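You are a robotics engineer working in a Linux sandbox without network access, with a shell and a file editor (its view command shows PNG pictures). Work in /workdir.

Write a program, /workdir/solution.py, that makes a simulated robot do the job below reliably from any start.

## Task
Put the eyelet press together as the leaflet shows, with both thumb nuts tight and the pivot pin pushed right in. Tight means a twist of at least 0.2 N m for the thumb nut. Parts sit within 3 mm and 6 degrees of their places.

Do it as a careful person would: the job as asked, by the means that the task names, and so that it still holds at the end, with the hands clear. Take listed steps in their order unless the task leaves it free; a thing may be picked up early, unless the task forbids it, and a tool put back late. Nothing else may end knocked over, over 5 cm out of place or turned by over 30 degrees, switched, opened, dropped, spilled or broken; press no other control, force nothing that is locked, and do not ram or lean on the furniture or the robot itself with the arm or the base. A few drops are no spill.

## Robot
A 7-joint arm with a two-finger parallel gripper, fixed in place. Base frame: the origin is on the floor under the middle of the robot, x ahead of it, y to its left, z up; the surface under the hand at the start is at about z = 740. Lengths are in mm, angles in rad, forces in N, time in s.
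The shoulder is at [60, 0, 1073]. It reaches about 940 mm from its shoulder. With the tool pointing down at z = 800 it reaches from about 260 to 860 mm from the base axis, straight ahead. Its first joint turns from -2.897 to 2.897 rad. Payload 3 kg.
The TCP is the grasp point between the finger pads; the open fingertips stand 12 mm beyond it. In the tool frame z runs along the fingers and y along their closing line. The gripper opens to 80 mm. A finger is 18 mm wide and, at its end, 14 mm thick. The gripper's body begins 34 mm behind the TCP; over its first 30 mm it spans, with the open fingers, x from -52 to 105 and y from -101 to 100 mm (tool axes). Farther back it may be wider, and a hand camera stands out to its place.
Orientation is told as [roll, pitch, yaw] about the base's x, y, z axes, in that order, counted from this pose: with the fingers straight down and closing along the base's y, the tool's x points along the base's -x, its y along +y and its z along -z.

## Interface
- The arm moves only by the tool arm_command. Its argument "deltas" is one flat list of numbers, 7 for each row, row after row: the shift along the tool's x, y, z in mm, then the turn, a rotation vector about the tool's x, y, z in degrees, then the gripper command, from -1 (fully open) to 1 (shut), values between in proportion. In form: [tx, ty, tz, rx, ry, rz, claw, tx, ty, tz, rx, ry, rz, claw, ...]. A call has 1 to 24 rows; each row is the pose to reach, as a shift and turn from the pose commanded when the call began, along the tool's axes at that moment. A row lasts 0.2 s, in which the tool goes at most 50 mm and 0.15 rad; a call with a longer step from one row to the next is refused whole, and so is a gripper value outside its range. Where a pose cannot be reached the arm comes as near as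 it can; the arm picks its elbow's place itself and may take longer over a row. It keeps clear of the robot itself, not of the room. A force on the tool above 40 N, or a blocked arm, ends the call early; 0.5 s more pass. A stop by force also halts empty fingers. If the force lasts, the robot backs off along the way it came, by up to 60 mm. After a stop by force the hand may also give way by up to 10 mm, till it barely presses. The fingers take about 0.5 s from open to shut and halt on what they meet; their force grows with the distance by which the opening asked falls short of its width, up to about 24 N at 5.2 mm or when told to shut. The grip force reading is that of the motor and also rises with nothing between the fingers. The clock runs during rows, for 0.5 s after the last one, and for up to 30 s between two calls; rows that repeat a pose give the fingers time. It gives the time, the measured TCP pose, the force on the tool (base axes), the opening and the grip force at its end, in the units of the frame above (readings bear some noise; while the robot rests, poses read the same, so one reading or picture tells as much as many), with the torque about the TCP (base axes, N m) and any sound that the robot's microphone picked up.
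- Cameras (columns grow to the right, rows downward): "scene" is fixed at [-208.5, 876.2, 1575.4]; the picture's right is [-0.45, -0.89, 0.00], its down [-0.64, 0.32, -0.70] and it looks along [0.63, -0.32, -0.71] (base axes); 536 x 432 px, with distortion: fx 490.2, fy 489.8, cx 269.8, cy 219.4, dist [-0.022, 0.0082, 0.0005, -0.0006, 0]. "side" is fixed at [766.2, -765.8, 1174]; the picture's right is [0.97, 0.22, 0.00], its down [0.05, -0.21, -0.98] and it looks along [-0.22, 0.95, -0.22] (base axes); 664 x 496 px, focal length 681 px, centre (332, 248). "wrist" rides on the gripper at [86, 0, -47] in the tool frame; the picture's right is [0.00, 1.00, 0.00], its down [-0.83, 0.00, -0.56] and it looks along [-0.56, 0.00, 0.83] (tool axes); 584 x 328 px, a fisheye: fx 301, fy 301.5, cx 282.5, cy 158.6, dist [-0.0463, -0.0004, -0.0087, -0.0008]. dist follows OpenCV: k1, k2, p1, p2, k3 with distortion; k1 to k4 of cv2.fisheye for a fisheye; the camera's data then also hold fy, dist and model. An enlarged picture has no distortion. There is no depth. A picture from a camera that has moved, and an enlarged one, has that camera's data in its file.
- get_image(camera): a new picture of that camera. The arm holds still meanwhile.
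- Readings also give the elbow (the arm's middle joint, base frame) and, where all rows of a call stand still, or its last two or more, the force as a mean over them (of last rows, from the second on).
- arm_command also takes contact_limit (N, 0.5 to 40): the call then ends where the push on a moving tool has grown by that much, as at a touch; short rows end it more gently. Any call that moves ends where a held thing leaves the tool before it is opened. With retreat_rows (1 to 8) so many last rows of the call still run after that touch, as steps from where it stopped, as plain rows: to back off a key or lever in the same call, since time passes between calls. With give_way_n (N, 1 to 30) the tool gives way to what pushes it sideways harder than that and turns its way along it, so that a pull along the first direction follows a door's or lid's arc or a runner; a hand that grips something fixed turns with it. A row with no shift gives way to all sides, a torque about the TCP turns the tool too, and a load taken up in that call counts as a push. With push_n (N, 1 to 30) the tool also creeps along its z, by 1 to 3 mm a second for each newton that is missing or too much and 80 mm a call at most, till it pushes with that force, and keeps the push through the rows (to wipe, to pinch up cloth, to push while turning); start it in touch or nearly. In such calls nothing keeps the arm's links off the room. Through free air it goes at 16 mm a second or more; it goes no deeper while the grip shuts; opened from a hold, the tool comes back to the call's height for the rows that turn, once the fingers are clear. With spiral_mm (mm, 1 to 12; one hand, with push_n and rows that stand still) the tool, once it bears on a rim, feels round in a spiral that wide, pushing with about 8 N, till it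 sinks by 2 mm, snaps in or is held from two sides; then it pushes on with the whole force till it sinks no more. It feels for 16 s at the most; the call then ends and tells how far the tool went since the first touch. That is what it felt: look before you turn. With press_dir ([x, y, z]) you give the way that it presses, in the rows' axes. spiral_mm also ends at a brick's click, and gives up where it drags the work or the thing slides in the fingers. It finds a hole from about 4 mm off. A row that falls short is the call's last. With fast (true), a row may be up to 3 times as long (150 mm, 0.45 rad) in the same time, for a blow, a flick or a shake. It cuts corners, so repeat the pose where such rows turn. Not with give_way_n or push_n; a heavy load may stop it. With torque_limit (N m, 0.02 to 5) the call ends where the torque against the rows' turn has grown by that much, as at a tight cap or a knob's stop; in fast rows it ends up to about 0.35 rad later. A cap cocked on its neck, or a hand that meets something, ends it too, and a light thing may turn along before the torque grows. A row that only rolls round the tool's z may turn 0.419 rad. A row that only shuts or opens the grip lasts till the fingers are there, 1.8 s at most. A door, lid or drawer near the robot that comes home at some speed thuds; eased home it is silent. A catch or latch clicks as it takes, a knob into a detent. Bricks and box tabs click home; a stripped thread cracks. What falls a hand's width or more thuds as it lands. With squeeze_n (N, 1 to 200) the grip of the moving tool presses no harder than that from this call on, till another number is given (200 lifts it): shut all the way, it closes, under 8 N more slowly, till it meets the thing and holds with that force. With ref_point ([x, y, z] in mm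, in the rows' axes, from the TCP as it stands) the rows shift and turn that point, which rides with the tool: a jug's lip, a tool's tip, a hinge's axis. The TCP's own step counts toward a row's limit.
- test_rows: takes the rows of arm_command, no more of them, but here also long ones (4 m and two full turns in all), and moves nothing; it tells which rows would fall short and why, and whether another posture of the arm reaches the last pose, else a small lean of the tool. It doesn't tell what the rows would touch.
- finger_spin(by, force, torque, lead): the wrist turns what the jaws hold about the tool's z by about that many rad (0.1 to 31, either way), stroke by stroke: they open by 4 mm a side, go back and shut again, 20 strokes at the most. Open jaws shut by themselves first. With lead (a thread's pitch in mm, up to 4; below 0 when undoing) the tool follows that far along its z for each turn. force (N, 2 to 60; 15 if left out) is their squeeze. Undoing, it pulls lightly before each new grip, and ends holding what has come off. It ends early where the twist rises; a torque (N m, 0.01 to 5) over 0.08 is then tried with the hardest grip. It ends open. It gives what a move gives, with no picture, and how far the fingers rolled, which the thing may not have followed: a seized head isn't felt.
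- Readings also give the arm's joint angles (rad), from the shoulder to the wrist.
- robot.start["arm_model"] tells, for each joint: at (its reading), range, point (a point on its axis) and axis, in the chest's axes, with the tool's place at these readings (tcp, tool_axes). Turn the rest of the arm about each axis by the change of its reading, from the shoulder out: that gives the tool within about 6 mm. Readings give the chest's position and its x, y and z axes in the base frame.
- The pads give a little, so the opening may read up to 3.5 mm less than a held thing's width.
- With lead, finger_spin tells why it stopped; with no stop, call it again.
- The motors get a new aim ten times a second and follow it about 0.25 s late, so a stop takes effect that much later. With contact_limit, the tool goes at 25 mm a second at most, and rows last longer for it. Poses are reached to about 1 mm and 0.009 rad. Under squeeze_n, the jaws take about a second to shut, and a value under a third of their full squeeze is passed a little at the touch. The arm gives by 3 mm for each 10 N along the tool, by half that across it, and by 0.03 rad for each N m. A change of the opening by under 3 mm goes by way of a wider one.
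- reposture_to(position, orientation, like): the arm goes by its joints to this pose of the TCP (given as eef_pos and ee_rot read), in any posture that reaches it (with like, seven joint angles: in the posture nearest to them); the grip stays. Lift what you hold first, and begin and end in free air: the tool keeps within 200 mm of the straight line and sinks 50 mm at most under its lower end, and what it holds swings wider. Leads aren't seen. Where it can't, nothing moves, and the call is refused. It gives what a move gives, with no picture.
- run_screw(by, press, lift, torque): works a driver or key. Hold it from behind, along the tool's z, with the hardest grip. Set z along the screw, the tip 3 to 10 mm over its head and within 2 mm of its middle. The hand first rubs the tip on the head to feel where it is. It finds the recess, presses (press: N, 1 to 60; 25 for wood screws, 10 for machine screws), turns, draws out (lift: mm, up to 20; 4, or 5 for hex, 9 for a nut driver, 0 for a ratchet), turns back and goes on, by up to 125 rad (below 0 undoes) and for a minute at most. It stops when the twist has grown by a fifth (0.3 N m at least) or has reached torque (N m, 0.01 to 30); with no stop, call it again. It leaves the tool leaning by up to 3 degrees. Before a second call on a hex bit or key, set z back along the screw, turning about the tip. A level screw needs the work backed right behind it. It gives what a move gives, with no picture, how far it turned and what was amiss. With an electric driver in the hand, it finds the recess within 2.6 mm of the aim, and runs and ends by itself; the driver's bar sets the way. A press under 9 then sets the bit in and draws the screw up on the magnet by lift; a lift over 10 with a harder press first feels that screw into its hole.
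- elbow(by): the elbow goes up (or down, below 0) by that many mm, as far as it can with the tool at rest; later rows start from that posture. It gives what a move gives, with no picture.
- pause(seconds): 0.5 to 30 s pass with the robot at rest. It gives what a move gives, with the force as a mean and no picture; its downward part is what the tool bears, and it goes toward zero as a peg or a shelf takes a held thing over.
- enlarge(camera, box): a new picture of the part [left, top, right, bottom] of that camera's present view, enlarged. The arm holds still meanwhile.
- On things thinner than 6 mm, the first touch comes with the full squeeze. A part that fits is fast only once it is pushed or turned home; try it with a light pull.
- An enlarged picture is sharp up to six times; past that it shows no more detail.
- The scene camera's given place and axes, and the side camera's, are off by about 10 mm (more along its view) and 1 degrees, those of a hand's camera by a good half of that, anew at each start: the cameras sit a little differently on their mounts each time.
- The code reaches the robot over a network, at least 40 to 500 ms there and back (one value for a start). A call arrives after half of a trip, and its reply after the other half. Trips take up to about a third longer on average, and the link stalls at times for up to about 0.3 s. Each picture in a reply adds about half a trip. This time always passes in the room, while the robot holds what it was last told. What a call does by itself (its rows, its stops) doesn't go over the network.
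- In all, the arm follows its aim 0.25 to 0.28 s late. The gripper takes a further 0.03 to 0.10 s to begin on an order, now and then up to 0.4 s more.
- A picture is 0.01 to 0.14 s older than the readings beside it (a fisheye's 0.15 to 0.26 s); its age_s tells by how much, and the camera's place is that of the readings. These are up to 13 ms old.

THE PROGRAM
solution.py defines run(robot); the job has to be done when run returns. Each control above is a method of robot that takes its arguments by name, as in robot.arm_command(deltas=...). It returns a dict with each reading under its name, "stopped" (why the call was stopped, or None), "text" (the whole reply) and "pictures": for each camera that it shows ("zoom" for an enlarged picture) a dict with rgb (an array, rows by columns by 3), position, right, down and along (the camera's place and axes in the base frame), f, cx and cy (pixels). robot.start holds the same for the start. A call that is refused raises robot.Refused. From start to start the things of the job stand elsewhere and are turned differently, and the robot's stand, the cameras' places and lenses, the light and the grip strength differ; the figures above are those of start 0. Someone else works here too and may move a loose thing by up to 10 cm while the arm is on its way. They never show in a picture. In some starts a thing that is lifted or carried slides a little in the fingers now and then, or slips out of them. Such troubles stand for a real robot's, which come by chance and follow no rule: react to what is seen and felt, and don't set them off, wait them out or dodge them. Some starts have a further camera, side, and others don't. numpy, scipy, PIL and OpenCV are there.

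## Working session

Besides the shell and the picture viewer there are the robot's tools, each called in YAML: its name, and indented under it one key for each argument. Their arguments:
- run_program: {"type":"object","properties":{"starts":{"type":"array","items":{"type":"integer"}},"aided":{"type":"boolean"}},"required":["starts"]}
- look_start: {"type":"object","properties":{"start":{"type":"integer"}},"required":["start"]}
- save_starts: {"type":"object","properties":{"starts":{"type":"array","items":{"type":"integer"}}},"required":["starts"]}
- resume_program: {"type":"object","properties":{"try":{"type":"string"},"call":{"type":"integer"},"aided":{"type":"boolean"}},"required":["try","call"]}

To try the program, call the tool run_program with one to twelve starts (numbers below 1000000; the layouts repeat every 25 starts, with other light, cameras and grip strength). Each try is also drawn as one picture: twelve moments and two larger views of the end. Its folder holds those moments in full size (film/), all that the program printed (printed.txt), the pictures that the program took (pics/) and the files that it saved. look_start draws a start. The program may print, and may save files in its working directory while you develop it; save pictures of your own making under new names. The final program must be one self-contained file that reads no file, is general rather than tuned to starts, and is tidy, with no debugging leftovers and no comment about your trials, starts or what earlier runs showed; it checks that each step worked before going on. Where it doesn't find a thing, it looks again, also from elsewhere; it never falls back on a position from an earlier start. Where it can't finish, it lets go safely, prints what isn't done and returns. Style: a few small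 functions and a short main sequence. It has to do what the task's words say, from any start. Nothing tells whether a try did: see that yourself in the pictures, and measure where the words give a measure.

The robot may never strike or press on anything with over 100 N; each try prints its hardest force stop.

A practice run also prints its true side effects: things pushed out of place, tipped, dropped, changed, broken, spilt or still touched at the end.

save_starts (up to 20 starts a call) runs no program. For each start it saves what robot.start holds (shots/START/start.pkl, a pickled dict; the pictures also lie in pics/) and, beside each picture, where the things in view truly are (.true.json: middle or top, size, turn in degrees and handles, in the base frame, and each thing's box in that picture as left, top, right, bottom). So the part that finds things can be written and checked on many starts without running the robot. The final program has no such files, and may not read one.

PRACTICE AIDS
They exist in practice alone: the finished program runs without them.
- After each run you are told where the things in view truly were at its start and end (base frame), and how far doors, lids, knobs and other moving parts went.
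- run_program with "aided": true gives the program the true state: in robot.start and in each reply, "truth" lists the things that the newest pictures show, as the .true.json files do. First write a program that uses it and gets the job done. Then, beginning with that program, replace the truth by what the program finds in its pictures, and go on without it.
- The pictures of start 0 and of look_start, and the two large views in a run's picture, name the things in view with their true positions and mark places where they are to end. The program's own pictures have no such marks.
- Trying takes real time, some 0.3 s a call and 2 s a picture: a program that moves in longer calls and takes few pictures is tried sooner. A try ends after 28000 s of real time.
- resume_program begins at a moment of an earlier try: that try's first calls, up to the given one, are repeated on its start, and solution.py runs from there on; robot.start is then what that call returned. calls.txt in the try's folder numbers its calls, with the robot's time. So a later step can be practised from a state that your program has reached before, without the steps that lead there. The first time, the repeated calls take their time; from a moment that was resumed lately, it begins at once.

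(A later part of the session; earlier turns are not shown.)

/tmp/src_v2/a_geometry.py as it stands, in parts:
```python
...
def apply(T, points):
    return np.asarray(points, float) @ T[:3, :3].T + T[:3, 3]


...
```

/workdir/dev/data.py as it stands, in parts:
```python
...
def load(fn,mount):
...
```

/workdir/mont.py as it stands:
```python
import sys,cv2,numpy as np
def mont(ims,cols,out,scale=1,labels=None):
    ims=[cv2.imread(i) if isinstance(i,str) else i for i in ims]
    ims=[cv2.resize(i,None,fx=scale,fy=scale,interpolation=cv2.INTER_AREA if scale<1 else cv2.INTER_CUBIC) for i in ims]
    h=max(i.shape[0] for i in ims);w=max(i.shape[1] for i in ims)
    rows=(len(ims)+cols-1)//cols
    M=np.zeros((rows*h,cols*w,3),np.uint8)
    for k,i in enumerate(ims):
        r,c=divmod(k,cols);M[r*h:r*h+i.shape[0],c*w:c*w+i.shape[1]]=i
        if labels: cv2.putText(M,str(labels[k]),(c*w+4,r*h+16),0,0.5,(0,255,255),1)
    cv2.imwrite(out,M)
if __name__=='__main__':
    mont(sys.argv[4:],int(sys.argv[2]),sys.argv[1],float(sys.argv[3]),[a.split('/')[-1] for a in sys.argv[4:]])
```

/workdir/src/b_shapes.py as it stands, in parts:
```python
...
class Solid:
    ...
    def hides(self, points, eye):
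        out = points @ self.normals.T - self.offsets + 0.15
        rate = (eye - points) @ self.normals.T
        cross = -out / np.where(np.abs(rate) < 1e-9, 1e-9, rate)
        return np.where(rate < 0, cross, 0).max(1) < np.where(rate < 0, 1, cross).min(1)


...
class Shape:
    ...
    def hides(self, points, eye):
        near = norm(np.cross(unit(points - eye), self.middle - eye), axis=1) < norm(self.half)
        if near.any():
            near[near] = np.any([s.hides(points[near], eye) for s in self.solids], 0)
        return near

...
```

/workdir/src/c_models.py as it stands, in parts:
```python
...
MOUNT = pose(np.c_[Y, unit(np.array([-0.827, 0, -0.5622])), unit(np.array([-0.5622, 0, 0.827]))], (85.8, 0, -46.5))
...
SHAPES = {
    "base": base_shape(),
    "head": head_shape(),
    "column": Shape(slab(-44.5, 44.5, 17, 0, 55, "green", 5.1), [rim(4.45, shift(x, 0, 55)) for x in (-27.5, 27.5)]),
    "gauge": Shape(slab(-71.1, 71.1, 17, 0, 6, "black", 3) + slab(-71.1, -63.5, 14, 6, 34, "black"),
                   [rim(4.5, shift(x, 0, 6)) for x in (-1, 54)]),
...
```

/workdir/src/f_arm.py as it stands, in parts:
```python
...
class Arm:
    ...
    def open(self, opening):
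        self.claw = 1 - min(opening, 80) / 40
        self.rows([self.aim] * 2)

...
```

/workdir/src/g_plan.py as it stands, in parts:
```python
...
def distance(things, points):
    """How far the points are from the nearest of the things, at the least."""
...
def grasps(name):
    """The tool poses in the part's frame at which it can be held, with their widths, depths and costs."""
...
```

```bash
cd /workdir; ls dev runs | head -150; cat dev/harness.py dev/nut.py dev/sum.py dev/data.py dev/ed.py dev/sec.sh
```

```text
dev:
ba.py
calall.py
col.py
collect.py
data.py
dims.py
dims1.py
dims2.py
dims3.py
dims4.py
dims5.py
dims6.py
dims7.py
ed.py
found.pkl
found0.pkl
found13.pkl
found17.pkl
harness.py
lib0.py
mount4.npy
mount4b.npy
mounts.pkl
moves.py
nut.py
ortho.py
pba.py
plot.py
r5.sh
sec.sh
show.py
slide.py
sum.py
t1.py
t10.py
t11.py
t12.py
t13.py
t14.py
t15.py
t16.py
t17.py
t2.py
t3.py
t4.py
t5.py
t6.py
t7.py
t8.py
t9.py
x1.py

runs:
003_start15
004_start15
005_start4
006_start4
007_start4
008_start4
009_start0
009_start1
009_start2
009_start3
009_start4
009_start5
010_start10
010_start11
010_start12
010_start13
010_start14
010_start15
010_start6
010_start7
010_start8
010_start9
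011_start16
011_start17
011_start18
011_start19
011_start20
011_start21
011_start22
011_start23
011_start24
012_start3
013_start12
013_start14
013_start3
013_start7
014_start12
015_start12
015_start14
015_start3
015_start7
016_start12
017_start0
017_start1
017_start12
017_start14
017_start2
017_start3
017_start5
017_start7

import pickle,time,traceback,types
np.set_printoptions(precision=2,suppress=True,linewidth=200)
LOG=types.SimpleNamespace(f=None,spy=None,n=0,t0=time.time(),fits=[],states={})
class Spy:
    def __init__(s,robot): s.r=robot;s.start=robot.start;s.Refused=robot.Refused;s.log=[];s.time=0;s.truth={}
    def __getattr__(s,n):
        def f(**k):
            r=getattr(s.r,n)(**k);s.log.append((n,k,{a:b for a,b in r.items() if a!='pictures'}));s.time=r.get('time_s',s.time)
            for t in r.get('truth') or []: s.truth[t['name']]=t
            odd=[l for l in r['text'].split('\n') if l.split(':')[0] not in r or l.startswith('sound')]
            if odd and n not in('enlarge','finger_spin'): note('     >',n,' '.join(odd).replace('the force on the tool changed by as much as was asked','force').split('; the commanded')[0][:230])
            return r
        return f
def note(*a):
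    print(f'{len(LOG.spy.log)} {LOG.spy.time:.0f}s',*[round(float(x),2) if isinstance(x,float) else x for x in a],file=LOG.f,flush=True)
def dots(im,v,shape,T,col):
    for p in v.edges(shape,T)[2]: cv2.circle(im,tuple((p*16).astype(int)),12,col,-1,cv2.LINE_AA,4)
def pack(v): return dict(jpg=cv2.imencode('.png',v.rgb)[1],f=v.f,cx=v.centre[0]+.5,cy=v.centre[1]+.5,tool=v.tool,mount=v.mount,opening=v.opening,wide=v.wide,hand={k:t[1] for k,t in v.hand.items()})
def show(tag,name,views,score,T,was=None,frame=np.eye(4)):
    m=SHAPES[name].middle
    note(f'[{LOG.n}]',tag,name,'score',float(score),*(('at',apply(T,m)) if was is None else ('moved',(apply(T,m)-apply(was,m))@frame[:3,:3],np.degrees(rotvec(T@inv(was)))@frame[:3,:3])))
    ims=[]
    for v in views:
        im=v.rgb[...,::-1].copy();dots(im,v,SHAPES[name],T,(255,0,255));ims.append(cv2.resize(im,(584,584)))
        if not hasattr(v,'packed'): v.packed=pack(v)
    cv2.imwrite(f'v{LOG.n:03}_{tag}_{name.replace(" ","")}.jpg',np.hstack(ims))
    LOG.fits.append((LOG.n,tag,name,[v.packed for v in views],score,T,was,dict(LOG.bench.poses),LOG.bench.table));LOG.n+=1
def scene_shot(bench,views):
    ims=[]
    for v in views[:5]:
        im=v.rgb[...,::-1].copy();v.screens=[]
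        for n,T in bench.poses.items(): dots(im,v,SHAPES[n],T,(255,0,255))
        ims.append(im)
    cv2.imwrite(f's{LOG.n:03}_scene.jpg',np.hstack(ims[1:4]));note(f'[{LOG.n}] survey',{n:apply(T,SHAPES[n].middle).round().astype(int).tolist() for n,T in bench.poses.items()})
    LOG.fits.append((LOG.n,'survey','',[pack(v) for v in views],0,None,None,dict(bench.poses),bench.table));LOG.n+=1
def checkpoint(bench,name):
    global STATE
    LOG.bench=bench
    if STATE:
        bench.__dict__.update(STATE['bench']);bench.arm.__dict__.update(STATE['arm']);STATE=None
    if name in bench.built: return
    note('=====',name,f'real {time.time()-LOG.t0:.0f}')
    LOG.states[len(LOG.spy.log)]=pickle.dumps(dict(bench={k:v for k,v in bench.__dict__.items() if k not in('robot','arm','lens')},arm={k:v for k,v in bench.arm.__dict__.items() if k in('aim','claw','bias')}))
    if name==STOP: raise KeyboardInterrupt
main=run
def run(robot):
    LOG.spy=spy=Spy(robot);LOG.f=open('out.txt','w')
    if START: spy.start={**START,**robot.start,'pictures':START['pictures']};START['pictures']['wrist']['rgb']=np.zeros((328,584,3),np.uint8)
    try: main(spy)
    except KeyboardInterrupt: pass
    except Exception: note(traceback.format_exc())
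    finally:
        note(f'end real {time.time()-LOG.t0:.0f}')
        st={**spy.start,'pictures':{c:{k:v for k,v in p.items() if k!='rgb'} for c,p in spy.start['pictures'].items()}}
        pickle.dump((st,spy.log,LOG.fits,LOG.states),open('log.pkl','wb'))
import pickle,numpy as np,sys
st,log,fits,states=pickle.load(open(f'runs/{sys.argv[1]}/log.pkl','rb'))
for rg in sys.argv[2:]:
  a,b=map(int,rg.split('-'));out=[]
  for i in range(a-1,min(b,len(log))):
    n,k,r=log[i]
    if n!='arm_command' or r['finger_force']<3: continue
    t=min([t for t in r['truth'] if t['name']=='thumb nut'],key=lambda t:np.linalg.norm(np.subtract(t['centre'],r['eef_pos'])))
    out.append(f"{i+1}: h{np.degrees(r['ee_rot'][2]):.0f} n{t['yaw']:.0f} T{r['wrist_torque'][2]:.2f}")
  print(' | '.join(out))
"""sum.py RUNPREFIX : one block per try: troubles, low scores, end state"""
import sys,glob,re
for f in sorted(glob.glob(f'/workdir/runs/{sys.argv[1]}*/out.txt'),key=lambda f:int(re.findall(r'start(\d+)',f)[0])):
    L=open(f).read().split('\n');print('##',f.split('/')[-2],[l for l in L if l][-1],'| last:',[l.split('===== ')[1].split(' real')[0] for l in L if '=====' in l][-1:],open(f.replace('out.txt','printed.txt')).read().count('Not done')*'NOT DONE')
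    n=0
    for l in L:
        m=re.search(r'(locate|last|hold|press|seated) .* score ([\d.-]+)',l)
        big=re.search(r'(hold|press|seated|last) .* moved \[([^\]]*)\] \[([^\]]*)\]',l)
        big=big and 'seated nut' not in l and (max(abs(float(x)) for x in big[2].split())>2 or 'hold' in l and max(abs(float(x)) for x in big[3].split())>2.5)
        if 'TROUBLE' in l or 'Error' in l or '     >' in l and 'torque grew' not in l or m and float(m[2])<0.21 or big or 'plan' in l and 'table' in l:
            n+=1
            if n<=(int(sys.argv[2]) if len(sys.argv)>2 else 25): print('  ',re.sub(r' +',' ',l)[:130])
import pickle,sys,glob,time
for f in sorted(glob.glob('/workdir/src/*.py')): exec(compile(open(f).read(),f,'exec'))
note=show=scene_shot=checkpoint=lambda *a:None
sys.path.insert(0,'/workdir')
from mont import mont
np.set_printoptions(precision=2,suppress=True,linewidth=170)
def logfile(s): return [f for f in sorted(glob.glob(f'/workdir/runs/0[01][019]_start{s}/log.pkl'))][-1]
def cam_pose(p): return pose(Rotation.from_matrix(np.c_[p['right'],p['down'],p['along']]).as_matrix(),p['position'])
def load(fn,mount):
    st,log=pickle.load(open(fn,'rb'));V={};r=st;tr={}
    for i,l in enumerate(log):
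        if 'eef_pos' in l[2]: r=l[2]
        for t in l[2].get('truth') or []:
            tr[t['name'] if t['name']!='thumb nut' else t['name']+str(round(t['centre'][0]/10))+str(round(t['centre'][1]/10))]=t
        if l[0]=='enlarge' and l[1]['camera']=='wrist':
            p=l[2]['pictures']['zoom']
            V.setdefault(l[4],[]).append(View(p,cam_pose(p)@inv(MOUNT),mount,r['grip_width'],l[4]=='survey'))
    return st,V,tr
def draw(im,v,shape,T,col=(255,0,255),r=10):
    i,l,px,ac=v.edges(shape,T)
    for p in px: cv2.circle(im,tuple((p*16).astype(int)),r,col,-1,cv2.LINE_AA,4)
    return im
def overlay(v,shape,T,crop=False,dots=True):
    im=v.rgb[...,::-1].copy()
    if not crop: return draw(im,v,shape,T)
    i,l,px,ac=v.edges(shape,T);al=v.project(apply(T,shape.corners))
    al=np.clip(al,0,v.size)
    c=(al.min(0)+al.max(0))/2;h=(al.max(0)-al.min(0)).max()/2+15;s=crop/(2*h)
    im=cv2.warpAffine(im,np.array([[s,0,crop/2-s*c[0]],[0,s,crop/2-s*c[1]]]),(crop,crop),flags=cv2.INTER_CUBIC)
    for p in px[:len(px)*dots]: cv2.circle(im,tuple((((p-c)*s+crop/2)*16).astype(int)),10,(255,0,255),-1,cv2.LINE_AA,4)
    return im
def unpack(p,mount=None):
    v=View(dict(rgb=cv2.imdecode(p['jpg'],1),f=p['f'],cx=p['cx'],cy=p['cy']),p['tool'],p['mount'].copy() if mount is None else mount,p['opening'],p['wide'])
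    v.hand={k:((hand_shape(p['opening']-4,False) if k=='fingers' else SHAPES[k]),T) for k,T in p['hand'].items()}
    return v
def runlog(r): return pickle.load(open(glob.glob(f'/workdir/runs/{r}*/log.pkl')[0] if not r[-1].isdigit() or '_' not in r else f'/workdir/runs/{r}/log.pkl','rb'))
def fitviews(f,mount=None):
    n,tag,name,pv,score,T,was,poses,table=f;vs=[unpack(p,mount) for p in pv]
    for v in vs: v.screens=[(SHAPES[k],U) for k,U in poses.items() if k!=name]+[t for k,t in v.hand.items() if k!=name]
    return vs
class Fake:
    def __init__(s,st): s.start=st
def restore(run,fitno=None,call=None):
    """a Bench as it was at a logged fit"""
    st,log,fits,states=runlog(run)
    st['pictures']['wrist']['rgb']=np.zeros((328,584,3),np.uint8)
    b=Bench(Fake(st));S=pickle.loads(states[max(k for k in states if call is None or k<=call)])
    b.__dict__.update(S['bench']);b.arm.__dict__.update(S['arm'])
    b.arm.reading=[r for _,_,r in log[:call] if 'eef_pos' in r][-1]
    if fitno is not None:
        f=fits[fitno];b.poses=dict(f[7]);b.table=f[8];b.mount=f[3][0]['mount']
        if f[2] and f[1]!='hold': b.poses[f[2]]=levelled(f[2],f[5])
    return b
def sub(f,a,b):
    import glob
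    f=glob.glob(f'/workdir/src/{f}*')[0] if '/' not in f else f
    s=open(f).read();assert s.count(a)==1,(f,a,s.count(a));open(f,'w').write(s.replace(a,b))
def redef(f,name,new):
    """replace a def (top-level or method) by new text"""
    import glob,ast
    f=glob.glob(f'/workdir/src/{f}*')[0];s=open(f).read();L=s.split('\n')
    ns=[n for n in ast.walk(ast.parse(s)) if isinstance(n,ast.FunctionDef) and n.name==name];assert len(ns)==1,(name,len(ns))
    n=ns[0];L[n.lineno-1:n.end_lineno]=new.strip('\n').split('\n') if new else [];open(f,'w').write('\n'.join(L))
#!/bin/bash
awk -v a="===== $2" 'index($0,"====="){p=0} index($0,a){p=1} p' /workdir/runs/$1/out.txt | sed 's/  */ /g' | cut -c1-${3:-130}
```

```bash
cd /workdir && export OMP_NUM_THREADS=1; bash dev/sec.sh 017_start1 "nut 1" 110 | grep -v sink | tail -60; ls runs/017_start1 | grep -v '^v' ; cat runs/017_start1/printed.txt | tail -30
```

```text
317 662s ===== nut 1 real 884
321 671s [42] locate nut 1 score 0.54 moved [ 0.21 -0.37 0.01] [ 0. 0. -3.09]
321 671s plan nut 1 seat cost 3.07 0.0 0.15 slant (0, 0) at [ 0. 0. 15.] z [ 0. 0. -1.] x [-1. 0. 0.]
325 681s [43] last nut 1 score 0.45 moved [0.84 0.17 0. ] [-0. 0. 3.85]
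332 693s down [-0.16 -0.31 -0.97]
334 698s lifted 26 25.7 21.3
337 702s [44] press base score 0.46 moved [1.91 0.75 0. ] [-0. 0. -0.48]
338 702s [45] hold nut 1 score 0.53 moved [ 1.21 0.03 -1.95] [-0. 0.07 -0. ]
341 708s [46] hold nut 1 score 0.57 moved [-0.04 0.01 0.04] [-0.03 -0.49 -0.01]
357 734s [47] seated nut 1 score 0.59 moved [-0.57 0.32 7.93] [0.03 0.22 0.07]
359 736s [48] last nut 1 score 0.53 moved [-1.23 1.53 0.01] [ 0. -0. 0.98]
366 749s down [ 1.56 0.33 -0.8 ]
369 754s twist 0.12 108.56 [2.3 1.2 0.3] 24.5 -0.03
372 760s twist 0.12 108.33 [2.7 3.4 0.7] 24.9 -0.03
375 767s twist 0.12 108.38 [-2.2 0.5 0.7] 24.3 0.02
378 773s twist 0.12 108.44 [ 1.1 -0.9 -0.4] 24.7 -0.03
381 779s twist 0.12 108.38 [2.8 1.6 1. ] 24.6 -0.03
384 786s twist 0.12 108.5 [ 0.2 -2.3 -0.6] 24.6 0.01
387 792s twist 0.12 108.27 [-0.2 -3.3 0.2] 24.4 -0.04
390 798s twist 0.12 108.38 [-1.9 0.3 -0.8] 24.7 0.02
393 805s twist 0.12 108.44 [ 2.5 2.1 -0.4] 24.5 0.01
396 811s twist 0.12 108.27 [-0.8 1. 2.5] 24.6 0.01
399 817s twist 0.12 108.56 [1.5 3.3 0.2] 24.6 0.0
402 824s twist 0.12 108.38 [-0.1 -1.5 0.3] 24.7 0.01
405 830s twist 0.12 108.78 [ 1.1 -2.5 1.5] 24.6 0.02
408 836s twist 0.12 108.5 [-7.3 -2.9 0.5] 24.6 -0.01
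411 842s twist 0.12 108.56 [1.9 2.6 0.3] 24.7 -0.03
414 848s twist 0.12 108.56 [-0.7 -3. 0.1] 24.6 -0.03
417 855s twist 0.12 108.56 [-0.8 -1. 2.8] 24.7 -0.05
420 861s twist 0.12 108.56 [0.8 2.7 2. ] 24.6 -0.01
423 867s twist 0.12 108.5 [-3.7 -4.7 4.3] 24.9 -0.02
426 874s twist 0.12 108.27 [-0.6 0.5 1.6] 24.2 -0.03
429 878s twist 0.12 9.08 [-2.4 -0.2 1.8] 25.0 -0.03
432 890s twist 0.4 58.8 [-1.1 -1.3 0.1] 24.9 0.17
440 906s [49] seated nut 1 score 0.6 moved [-0.72 0.11 0.53] [ 0.32 -0.15 0.03]
442 908s [50] last nut 1 score 0.45 moved [-0.84 1.23 0.01] [ 0. 0. -0.36]
446 918s down [ 0.54 -0.44 -0.93]
449 922s twist 0.12 29.9 [ 1.6 -0.6 -2. ] 24.9 0.09
452 931s twist 0.34 59.24 [-5.7 -2. 4. ] 25.3 0.1
460 945s [51] seated nut 1 score 0.65 moved [-0.43 -0.06 1.28] [ 0.31 -0.14 0.04]
462 948s [52] last nut 1 score 0.55 moved [-0.07 0.68 0.01] [0. 0. 0.39]
469 961s down [ 0.3 -0.18 -0. ]
472 965s twist 0.12 31.19 [0.3 0.4 0.6] 24.9 0.01
475 974s twist 0.28 58.79 [-5.5 -3.7 -0.3] 25.3 0.02
483 989s [53] seated nut 1 score 0.62 moved [-0.38 0.11 1.45] [ 0.47 -0.11 0. ]
485 991s [54] last nut 1 score 0.59 moved [0.01 0.26 0. ] [ 0. 0. -0.88]
492 1004s down [ 0.14 -0.37 -0.71]
495 1009s twist 0.12 28.68 [0.8 0.6 1.3] 24.8 0.0
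498 1018s twist 0.27 59.24 [-2.8 -3.4 3.9] 25.2 0.03
506 1032s [55] seated nut 1 score 0.5 moved [-0.37 0.91 0.9 ] [-0.11 0.43 -0.03]
508 1034s [56] last nut 1 score 0.55 moved [-0.18 0.62 0.01] [ 0. 0. -2.92]
515 1047s down [-1.05 0.14 0.68]
518 1051s twist 0.12 30.11 [-1.4 -0.4 0.7] 25.3 0.09
521 1060s twist 0.27 58.78 [-2. -0.1 -1.2] 24.8 -0.03
529 1075s [57] seated nut 1 score 0.6 moved [-0.21 0.67 0.58] [-0.01 0.1 0.01]
531 1077s [58] last nut 1 score 0.44 moved [-0.38 2.01 0.01] [0. 0. 0.2]
538 1090s down [ 0.02 0.18 -0.24]
541 1094s twist 0.12 5.37 [-0.3 0.5 -0.8] 25.6 0.1
544 1100s twist 0.27 23.44 [ 2.1 0.7 -0.3] 24.3 0.06
552 1115s [59] seated nut 1 score 0.6 moved [-0.41 0.93 0.58] [ 0.45 -0.18 -0. ]
calls.txt
film
film.png
log.pkl
out.txt
pics
printed.txt
s006_scene.jpg
solution.py
column: it does not go in
ram: it is not in the fingers
pin: it is out of reach
```

```bash
cd /workdir && export OMP_NUM_THREADS=1; python dev/nut.py 017_start1 426-545; python - <<'E'
import pickle
st,log,fits,states=pickle.load(open('runs/017_start1/log.pkl','rb'))
for t in log[-1][2]['truth']: print(t)
E
```

```text
426: h81 n81 T-0.03 | 428: h-171 n81 T-0.02 | 429: h-180 n69 T-0.03 | 431: h-180 n69 T-0.03 | 432: h122 n55 T0.17 | 448: h-172 n55 T0.03 | 449: h158 n55 T0.09 | 451: h158 n55 T0.05 | 452: h99 n54 T0.10 | 471: h-171 n54 T-0.04 | 472: h158 n54 T0.01 | 474: h158 n54 T-0.02 | 475: h100 n54 T0.02 | 494: h-172 n54 T0.01 | 495: h159 n54 T0.00 | 497: h159 n54 T0.06 | 498: h100 n53 T0.03 | 517: h-175 n53 T0.04 | 518: h156 n53 T0.09 | 520: h156 n53 T0.10 | 521: h97 n52 T-0.03 | 540: h-171 n52 T0.04 | 541: h-177 n53 T0.10 | 543: h-177 n53 T0.02 | 544: h160 n52 T0.06
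{'name': 'press base', 'centre': [558.0, 502.0, 801.0], 'size': [215.0, 85.0, 123.0], 'yaw': -45.0, 'tilt': 0, 'foot_top_z': [740.0, 863.0]}
{'name': 'lower die', 'centre': [511.0, 549.0, 775.0], 'size': [20.0, 20.0, 29.0], 'yaw': 30.0, 'tilt': 0, 'foot_top_z': [761.0, 790.0]}
{'name': 'edge gauge', 'centre': [581.0, 479.0, 775.0], 'size': [142.0, 34.0, 34.0], 'yaw': -45.0, 'tilt': 0, 'foot_top_z': [758.0, 792.0]}
{'name': 'column block', 'centre': [600.0, 461.0, 791.0], 'size': [89.0, 34.0, 55.0], 'yaw': 135.0, 'tilt': 0, 'foot_top_z': [764.0, 819.0]}
{'name': 'press head', 'centre': [564.0, 496.0, 855.0], 'size': [189.0, 34.0, 72.0], 'yaw': -45.0, 'tilt': 0, 'foot_top_z': [819.0, 891.0]}
{'name': 'return spring', 'centre': [512.0, 549.0, 856.0], 'size': [24.0, 24.0, 22.0], 'yaw': 29.0, 'tilt': 0, 'foot_top_z': [845.0, 867.0]}
{'name': 'press ram', 'centre': [512.0, 549.0, 840.0], 'size': [26.0, 26.0, 76.0], 'yaw': 42.0, 'tilt': 0, 'foot_top_z': [802.0, 878.0]}
{'name': 'press lever', 'centre': [533.0, 528.0, 929.0], 'size': [74.0, 21.0, 129.0], 'yaw': -46.0, 'tilt': 0, 'foot_top_z': [865.0, 994.0]}
{'name': 'pivot pin', 'centre': [532.0, 520.0, 879.0], 'size': [16.0, 16.0, 46.0], 'yaw': -46.0, 'tilt': 91, 'foot_top_z': [869.0, 888.0]}
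{'name': 'thumb nut', 'centre': [580.0, 480.0, 853.0], 'size': [26.0, 25.0, 16.0], 'yaw': 53.0, 'tilt': 0, 'foot_top_z': [845.0, 861.0]}
{'name': 'thumb nut', 'centre': [619.0, 441.0, 853.0], 'size': [26.0, 25.0, 16.0], 'yaw': -27.0, 'tilt': 0, 'foot_top_z': [845.0, 861.0]}
{'name': 'wide cream tray', 'centre': [370.0, 710.0, 746.0], 'size': [250.0, 240.0, 12.0], 'yaw': -42.0, 'tilt': 0, 'foot_top_z': [740.0, 752.0]}
{'name': 'narrow cream tray', 'centre': [742.0, 337.0, 762.0], 'size': [220.0, 240.0, 44.0], 'yaw': -45.0, 'tilt': 0, 'foot_top_z': [740.0, 784.0]}
{'name': 'eyelet press leaflet', 'centre': [521.0, 918.0, 873.0], 'size': [420.0, 193.0, 265.0], 'yaw': -45.0, 'tilt': 0, 'foot_top_z': [740.0, 1005.0]}
```

```bash
cd /workdir && export OMP_NUM_THREADS=1; bash dev/sec.sh 017_start0 "head" 150; cat dev/t10.py; python - <<'E'
import pickle,glob
for f in sorted(glob.glob('runs/01[2-7]*/log.pkl')):
    try:
        st,log,*_=pickle.load(open(f,'rb'))
        import numpy as np
        v=[l[2]['finger_force'] for l in log if 'finger_force' in l[2]]
        print(f,np.percentile(v,95))
    except Exception as e: print(f,e)
E
```

```text
187 461s ===== head real 665
191 471s [34] locate head score 0.52 moved [-0.36 -0.77 0.01] [0.01 0.01 0.1 ]
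191 471s plan head seat cost 2.22 0.33 0.48 slant (0, 0) at [-2.55 0. 29.22] z [-0.34 0. -0.94] x [ 0.94 -0. -0.34]
194 484s [35] last head score 0.42 moved [ 0.3 -0.78 -0. ] [-0. -0. -0.04]
200 496s down [ 1.08 0.81 -0.41]
202 500s lifted 34 34.2 24.3
206 510s [36] press base score 0.15 moved [0.17 0.38 0.01] [-0. -0. 0.48]
208 516s [37] press base score 0.0 moved [0. 0. 0.] [ 0. -0. -0.]
220 530s [38] press base score 0.0 moved [0. 0. 0.] [ 0. -0. -0.]
230 541s TROUBLE head the press is not to be seen
235 555s [39] hold head score 0.37 moved [-0.11 -0.03 -0.41] [0.1 0.09 0. ]
238 561s set down [ 0.37 -0.33 0.74]
246 577s [40] locate head score 0.54 moved [-0.4 1.34 -0.63] [-0.02 -0. -0.03]
246 577s plan head seat cost 2.22 0.33 0.48 slant (0, 0) at [-2.55 0. 29.22] z [-0.34 0. -0.94] x [-0.94 0. 0.34]
249 589s [41] last head score 0.53 moved [ 0.45 -1.03 0.01] [0. 0.01 0. ]
256 601s down [0.26 0.1 0.74]
258 606s lifted 34 33.7 24.0
261 610s [42] press base score 0.38 moved [-0.02 -0.02 0.01] [-0.01 0. -0.04]
262 610s [43] hold head score 0.47 moved [-0.07 0.05 -0.16] [0.14 0.11 0.08]
265 619s [44] hold head score 0.48 moved [-0.01 0.02 -0.01] [-0.01 0. -0.01]
271 628s sink [-0.42 0.12 35.11] [-0.28 0.85 -4.3 ] 0.2
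272 633s sink [-0.24 0.71 -0.19] [ 0.07 -0.78 2.6 ] 0.04
273 635s sink [-0.3 0.38 -0.09] [ 0.64 0.22 -3.1 ] 0.2
281 649s [45] seated head score 0.57 moved [-1.06 -0.1 -0.47] [ 0.11 -0.36 -0.01]
exec(open('/workdir/dev/data.py').read())
ims=[];labs=[]
for a in sys.argv[3:]:
    r,ns=a.split(':');fits=runlog(r)[2]
    for n in ns.split(','):
        f=[x for x in fits if x[0]==int(n.rstrip('+'))][0]
        for v in fitviews(f):
            im=(255*(v.rgb[...,::-1]/255.)**0.65).astype(np.uint8).copy()
            if n[-1]=='+': draw(im,v,SHAPES[f[2]],f[5])
            ims.append(im);labs.append(f'{r} {n} {f[1]}')
mont(ims,int(sys.argv[1]),'/workdir/m.png',float(sys.argv[2]),labs)
runs/013_start12/log.pkl 38.4
runs/013_start14/log.pkl 33.145
runs/013_start3/log.pkl 22.4
runs/013_start7/log.pkl 44.4
runs/014_start12/log.pkl 38.5
runs/015_start12/log.pkl 38.3
runs/015_start14/log.pkl 33.2
runs/015_start3/log.pkl 22.490000000000002
runs/015_start7/log.pkl 44.1
runs/017_start0/log.pkl 24.3
runs/017_start1/log.pkl 21.3
runs/017_start12/log.pkl 38.4
runs/017_start14/log.pkl 33.3
runs/017_start2/log.pkl 0.1
runs/017_start3/log.pkl 22.3
runs/017_start5/log.pkl 0.1
runs/017_start7/log.pkl 44.3
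```

```bash
cd /workdir && export OMP_NUM_THREADS=1; python dev/t10.py 4 0.5 017_start0:36+,37+,38+,42+
```

```text
(no output)
```

View /workdir/m.png

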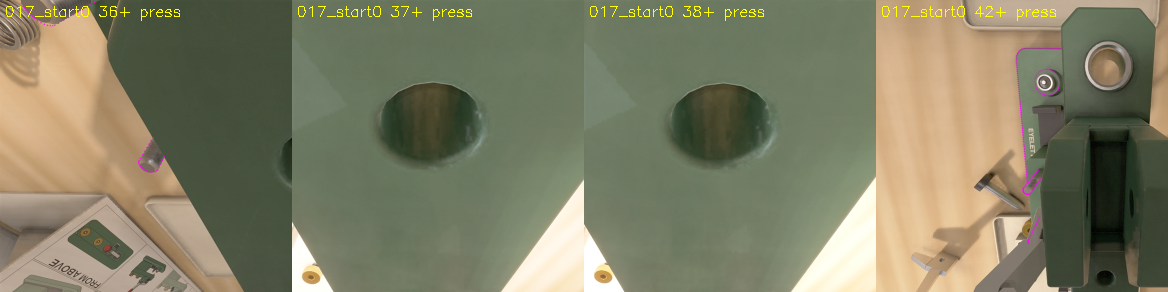

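```bash
cd /workdir && export OMP_NUM_THREADS=1; cp -r src /tmp/src_v3; python - <<'E'
exec(open('dev/data.py').read())
rays=np.array([(x,y,300) for x in range(-300,301,30) for y in range(-150,151,30)])
for name in ('head','gauge','lever','column','ram'):
    G,w,d,c=grasps(name);sh=SHAPES[name]
    s=np.array([sh.hides(apply(g@MOUNT,rays),(g@MOUNT)[:3,3]).mean() for g in G])
    near=np.array([sh.distance((g@MOUNT)[None,:3,3])[0] for g in G])
    print(name,len(G),np.percentile(s,[0,25,50,75,90,100]))
    if name=='head':
        for g,a,b,cc in zip(G,s,near,c):
            if cc<2.4 and g[2,2]<-0.7: print(g[:3,3],g[:3,0],round(a,2),round(b),round(cc,2))
E
```

```text
head 1516 [0.06 0.15 0.24 0.33 0.5  1.  ]
[-5.29  0.   21.7 ] [-0.94  0.    0.34] 0.31 30 1.76
[-4.61  0.   23.58] [-0.94  0.    0.34] 0.31 31 1.84
[-3.92  0.   25.46] [-0.94  0.    0.34] 0.3 32 1.96
[-3.24  0.   27.34] [-0.94  0.    0.34] 0.28 33 2.08
[-2.55  0.   29.22] [-0.94  0.    0.34] 0.28 33 2.22
[-4.61  0.   23.58] [ 0.94 -0.   -0.34] 0.67 12 1.84
[-3.92  0.   25.46] [ 0.94 -0.   -0.34] 0.6 14 1.96
[-3.24  0.   27.34] [ 0.94 -0.   -0.34] 0.53 16 2.08
[-2.55  0.   29.22] [ 0.94 -0.   -0.34] 0.48 18 2.22
[-4.5   0.   21.33] [-0.87  0.    0.5 ] 0.29 33 1.76
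[-3.5   0.   23.06] [-0.87  0.    0.5 ] 0.3 34 1.8
[-2.5   0.   24.79] [-0.87  0.    0.5 ] 0.3 36 1.87
[-1.5   0.   26.53] [-0.87  0.    0.5 ] 0.3 38 2.0
[-0.5   0.   28.26] [-0.87  0.    0.5 ] 0.28 39 2.15
gauge 2709 [0.   0.05 0.09 0.16 0.25 0.92]
lever 1653 [0.02 0.03 0.05 0.1  0.12 0.36]
column 2569 [0.02 0.07 0.12 0.22 0.43 0.84]
ram 696 [0.01 0.03 0.03 0.04 0.06 0.11]
```

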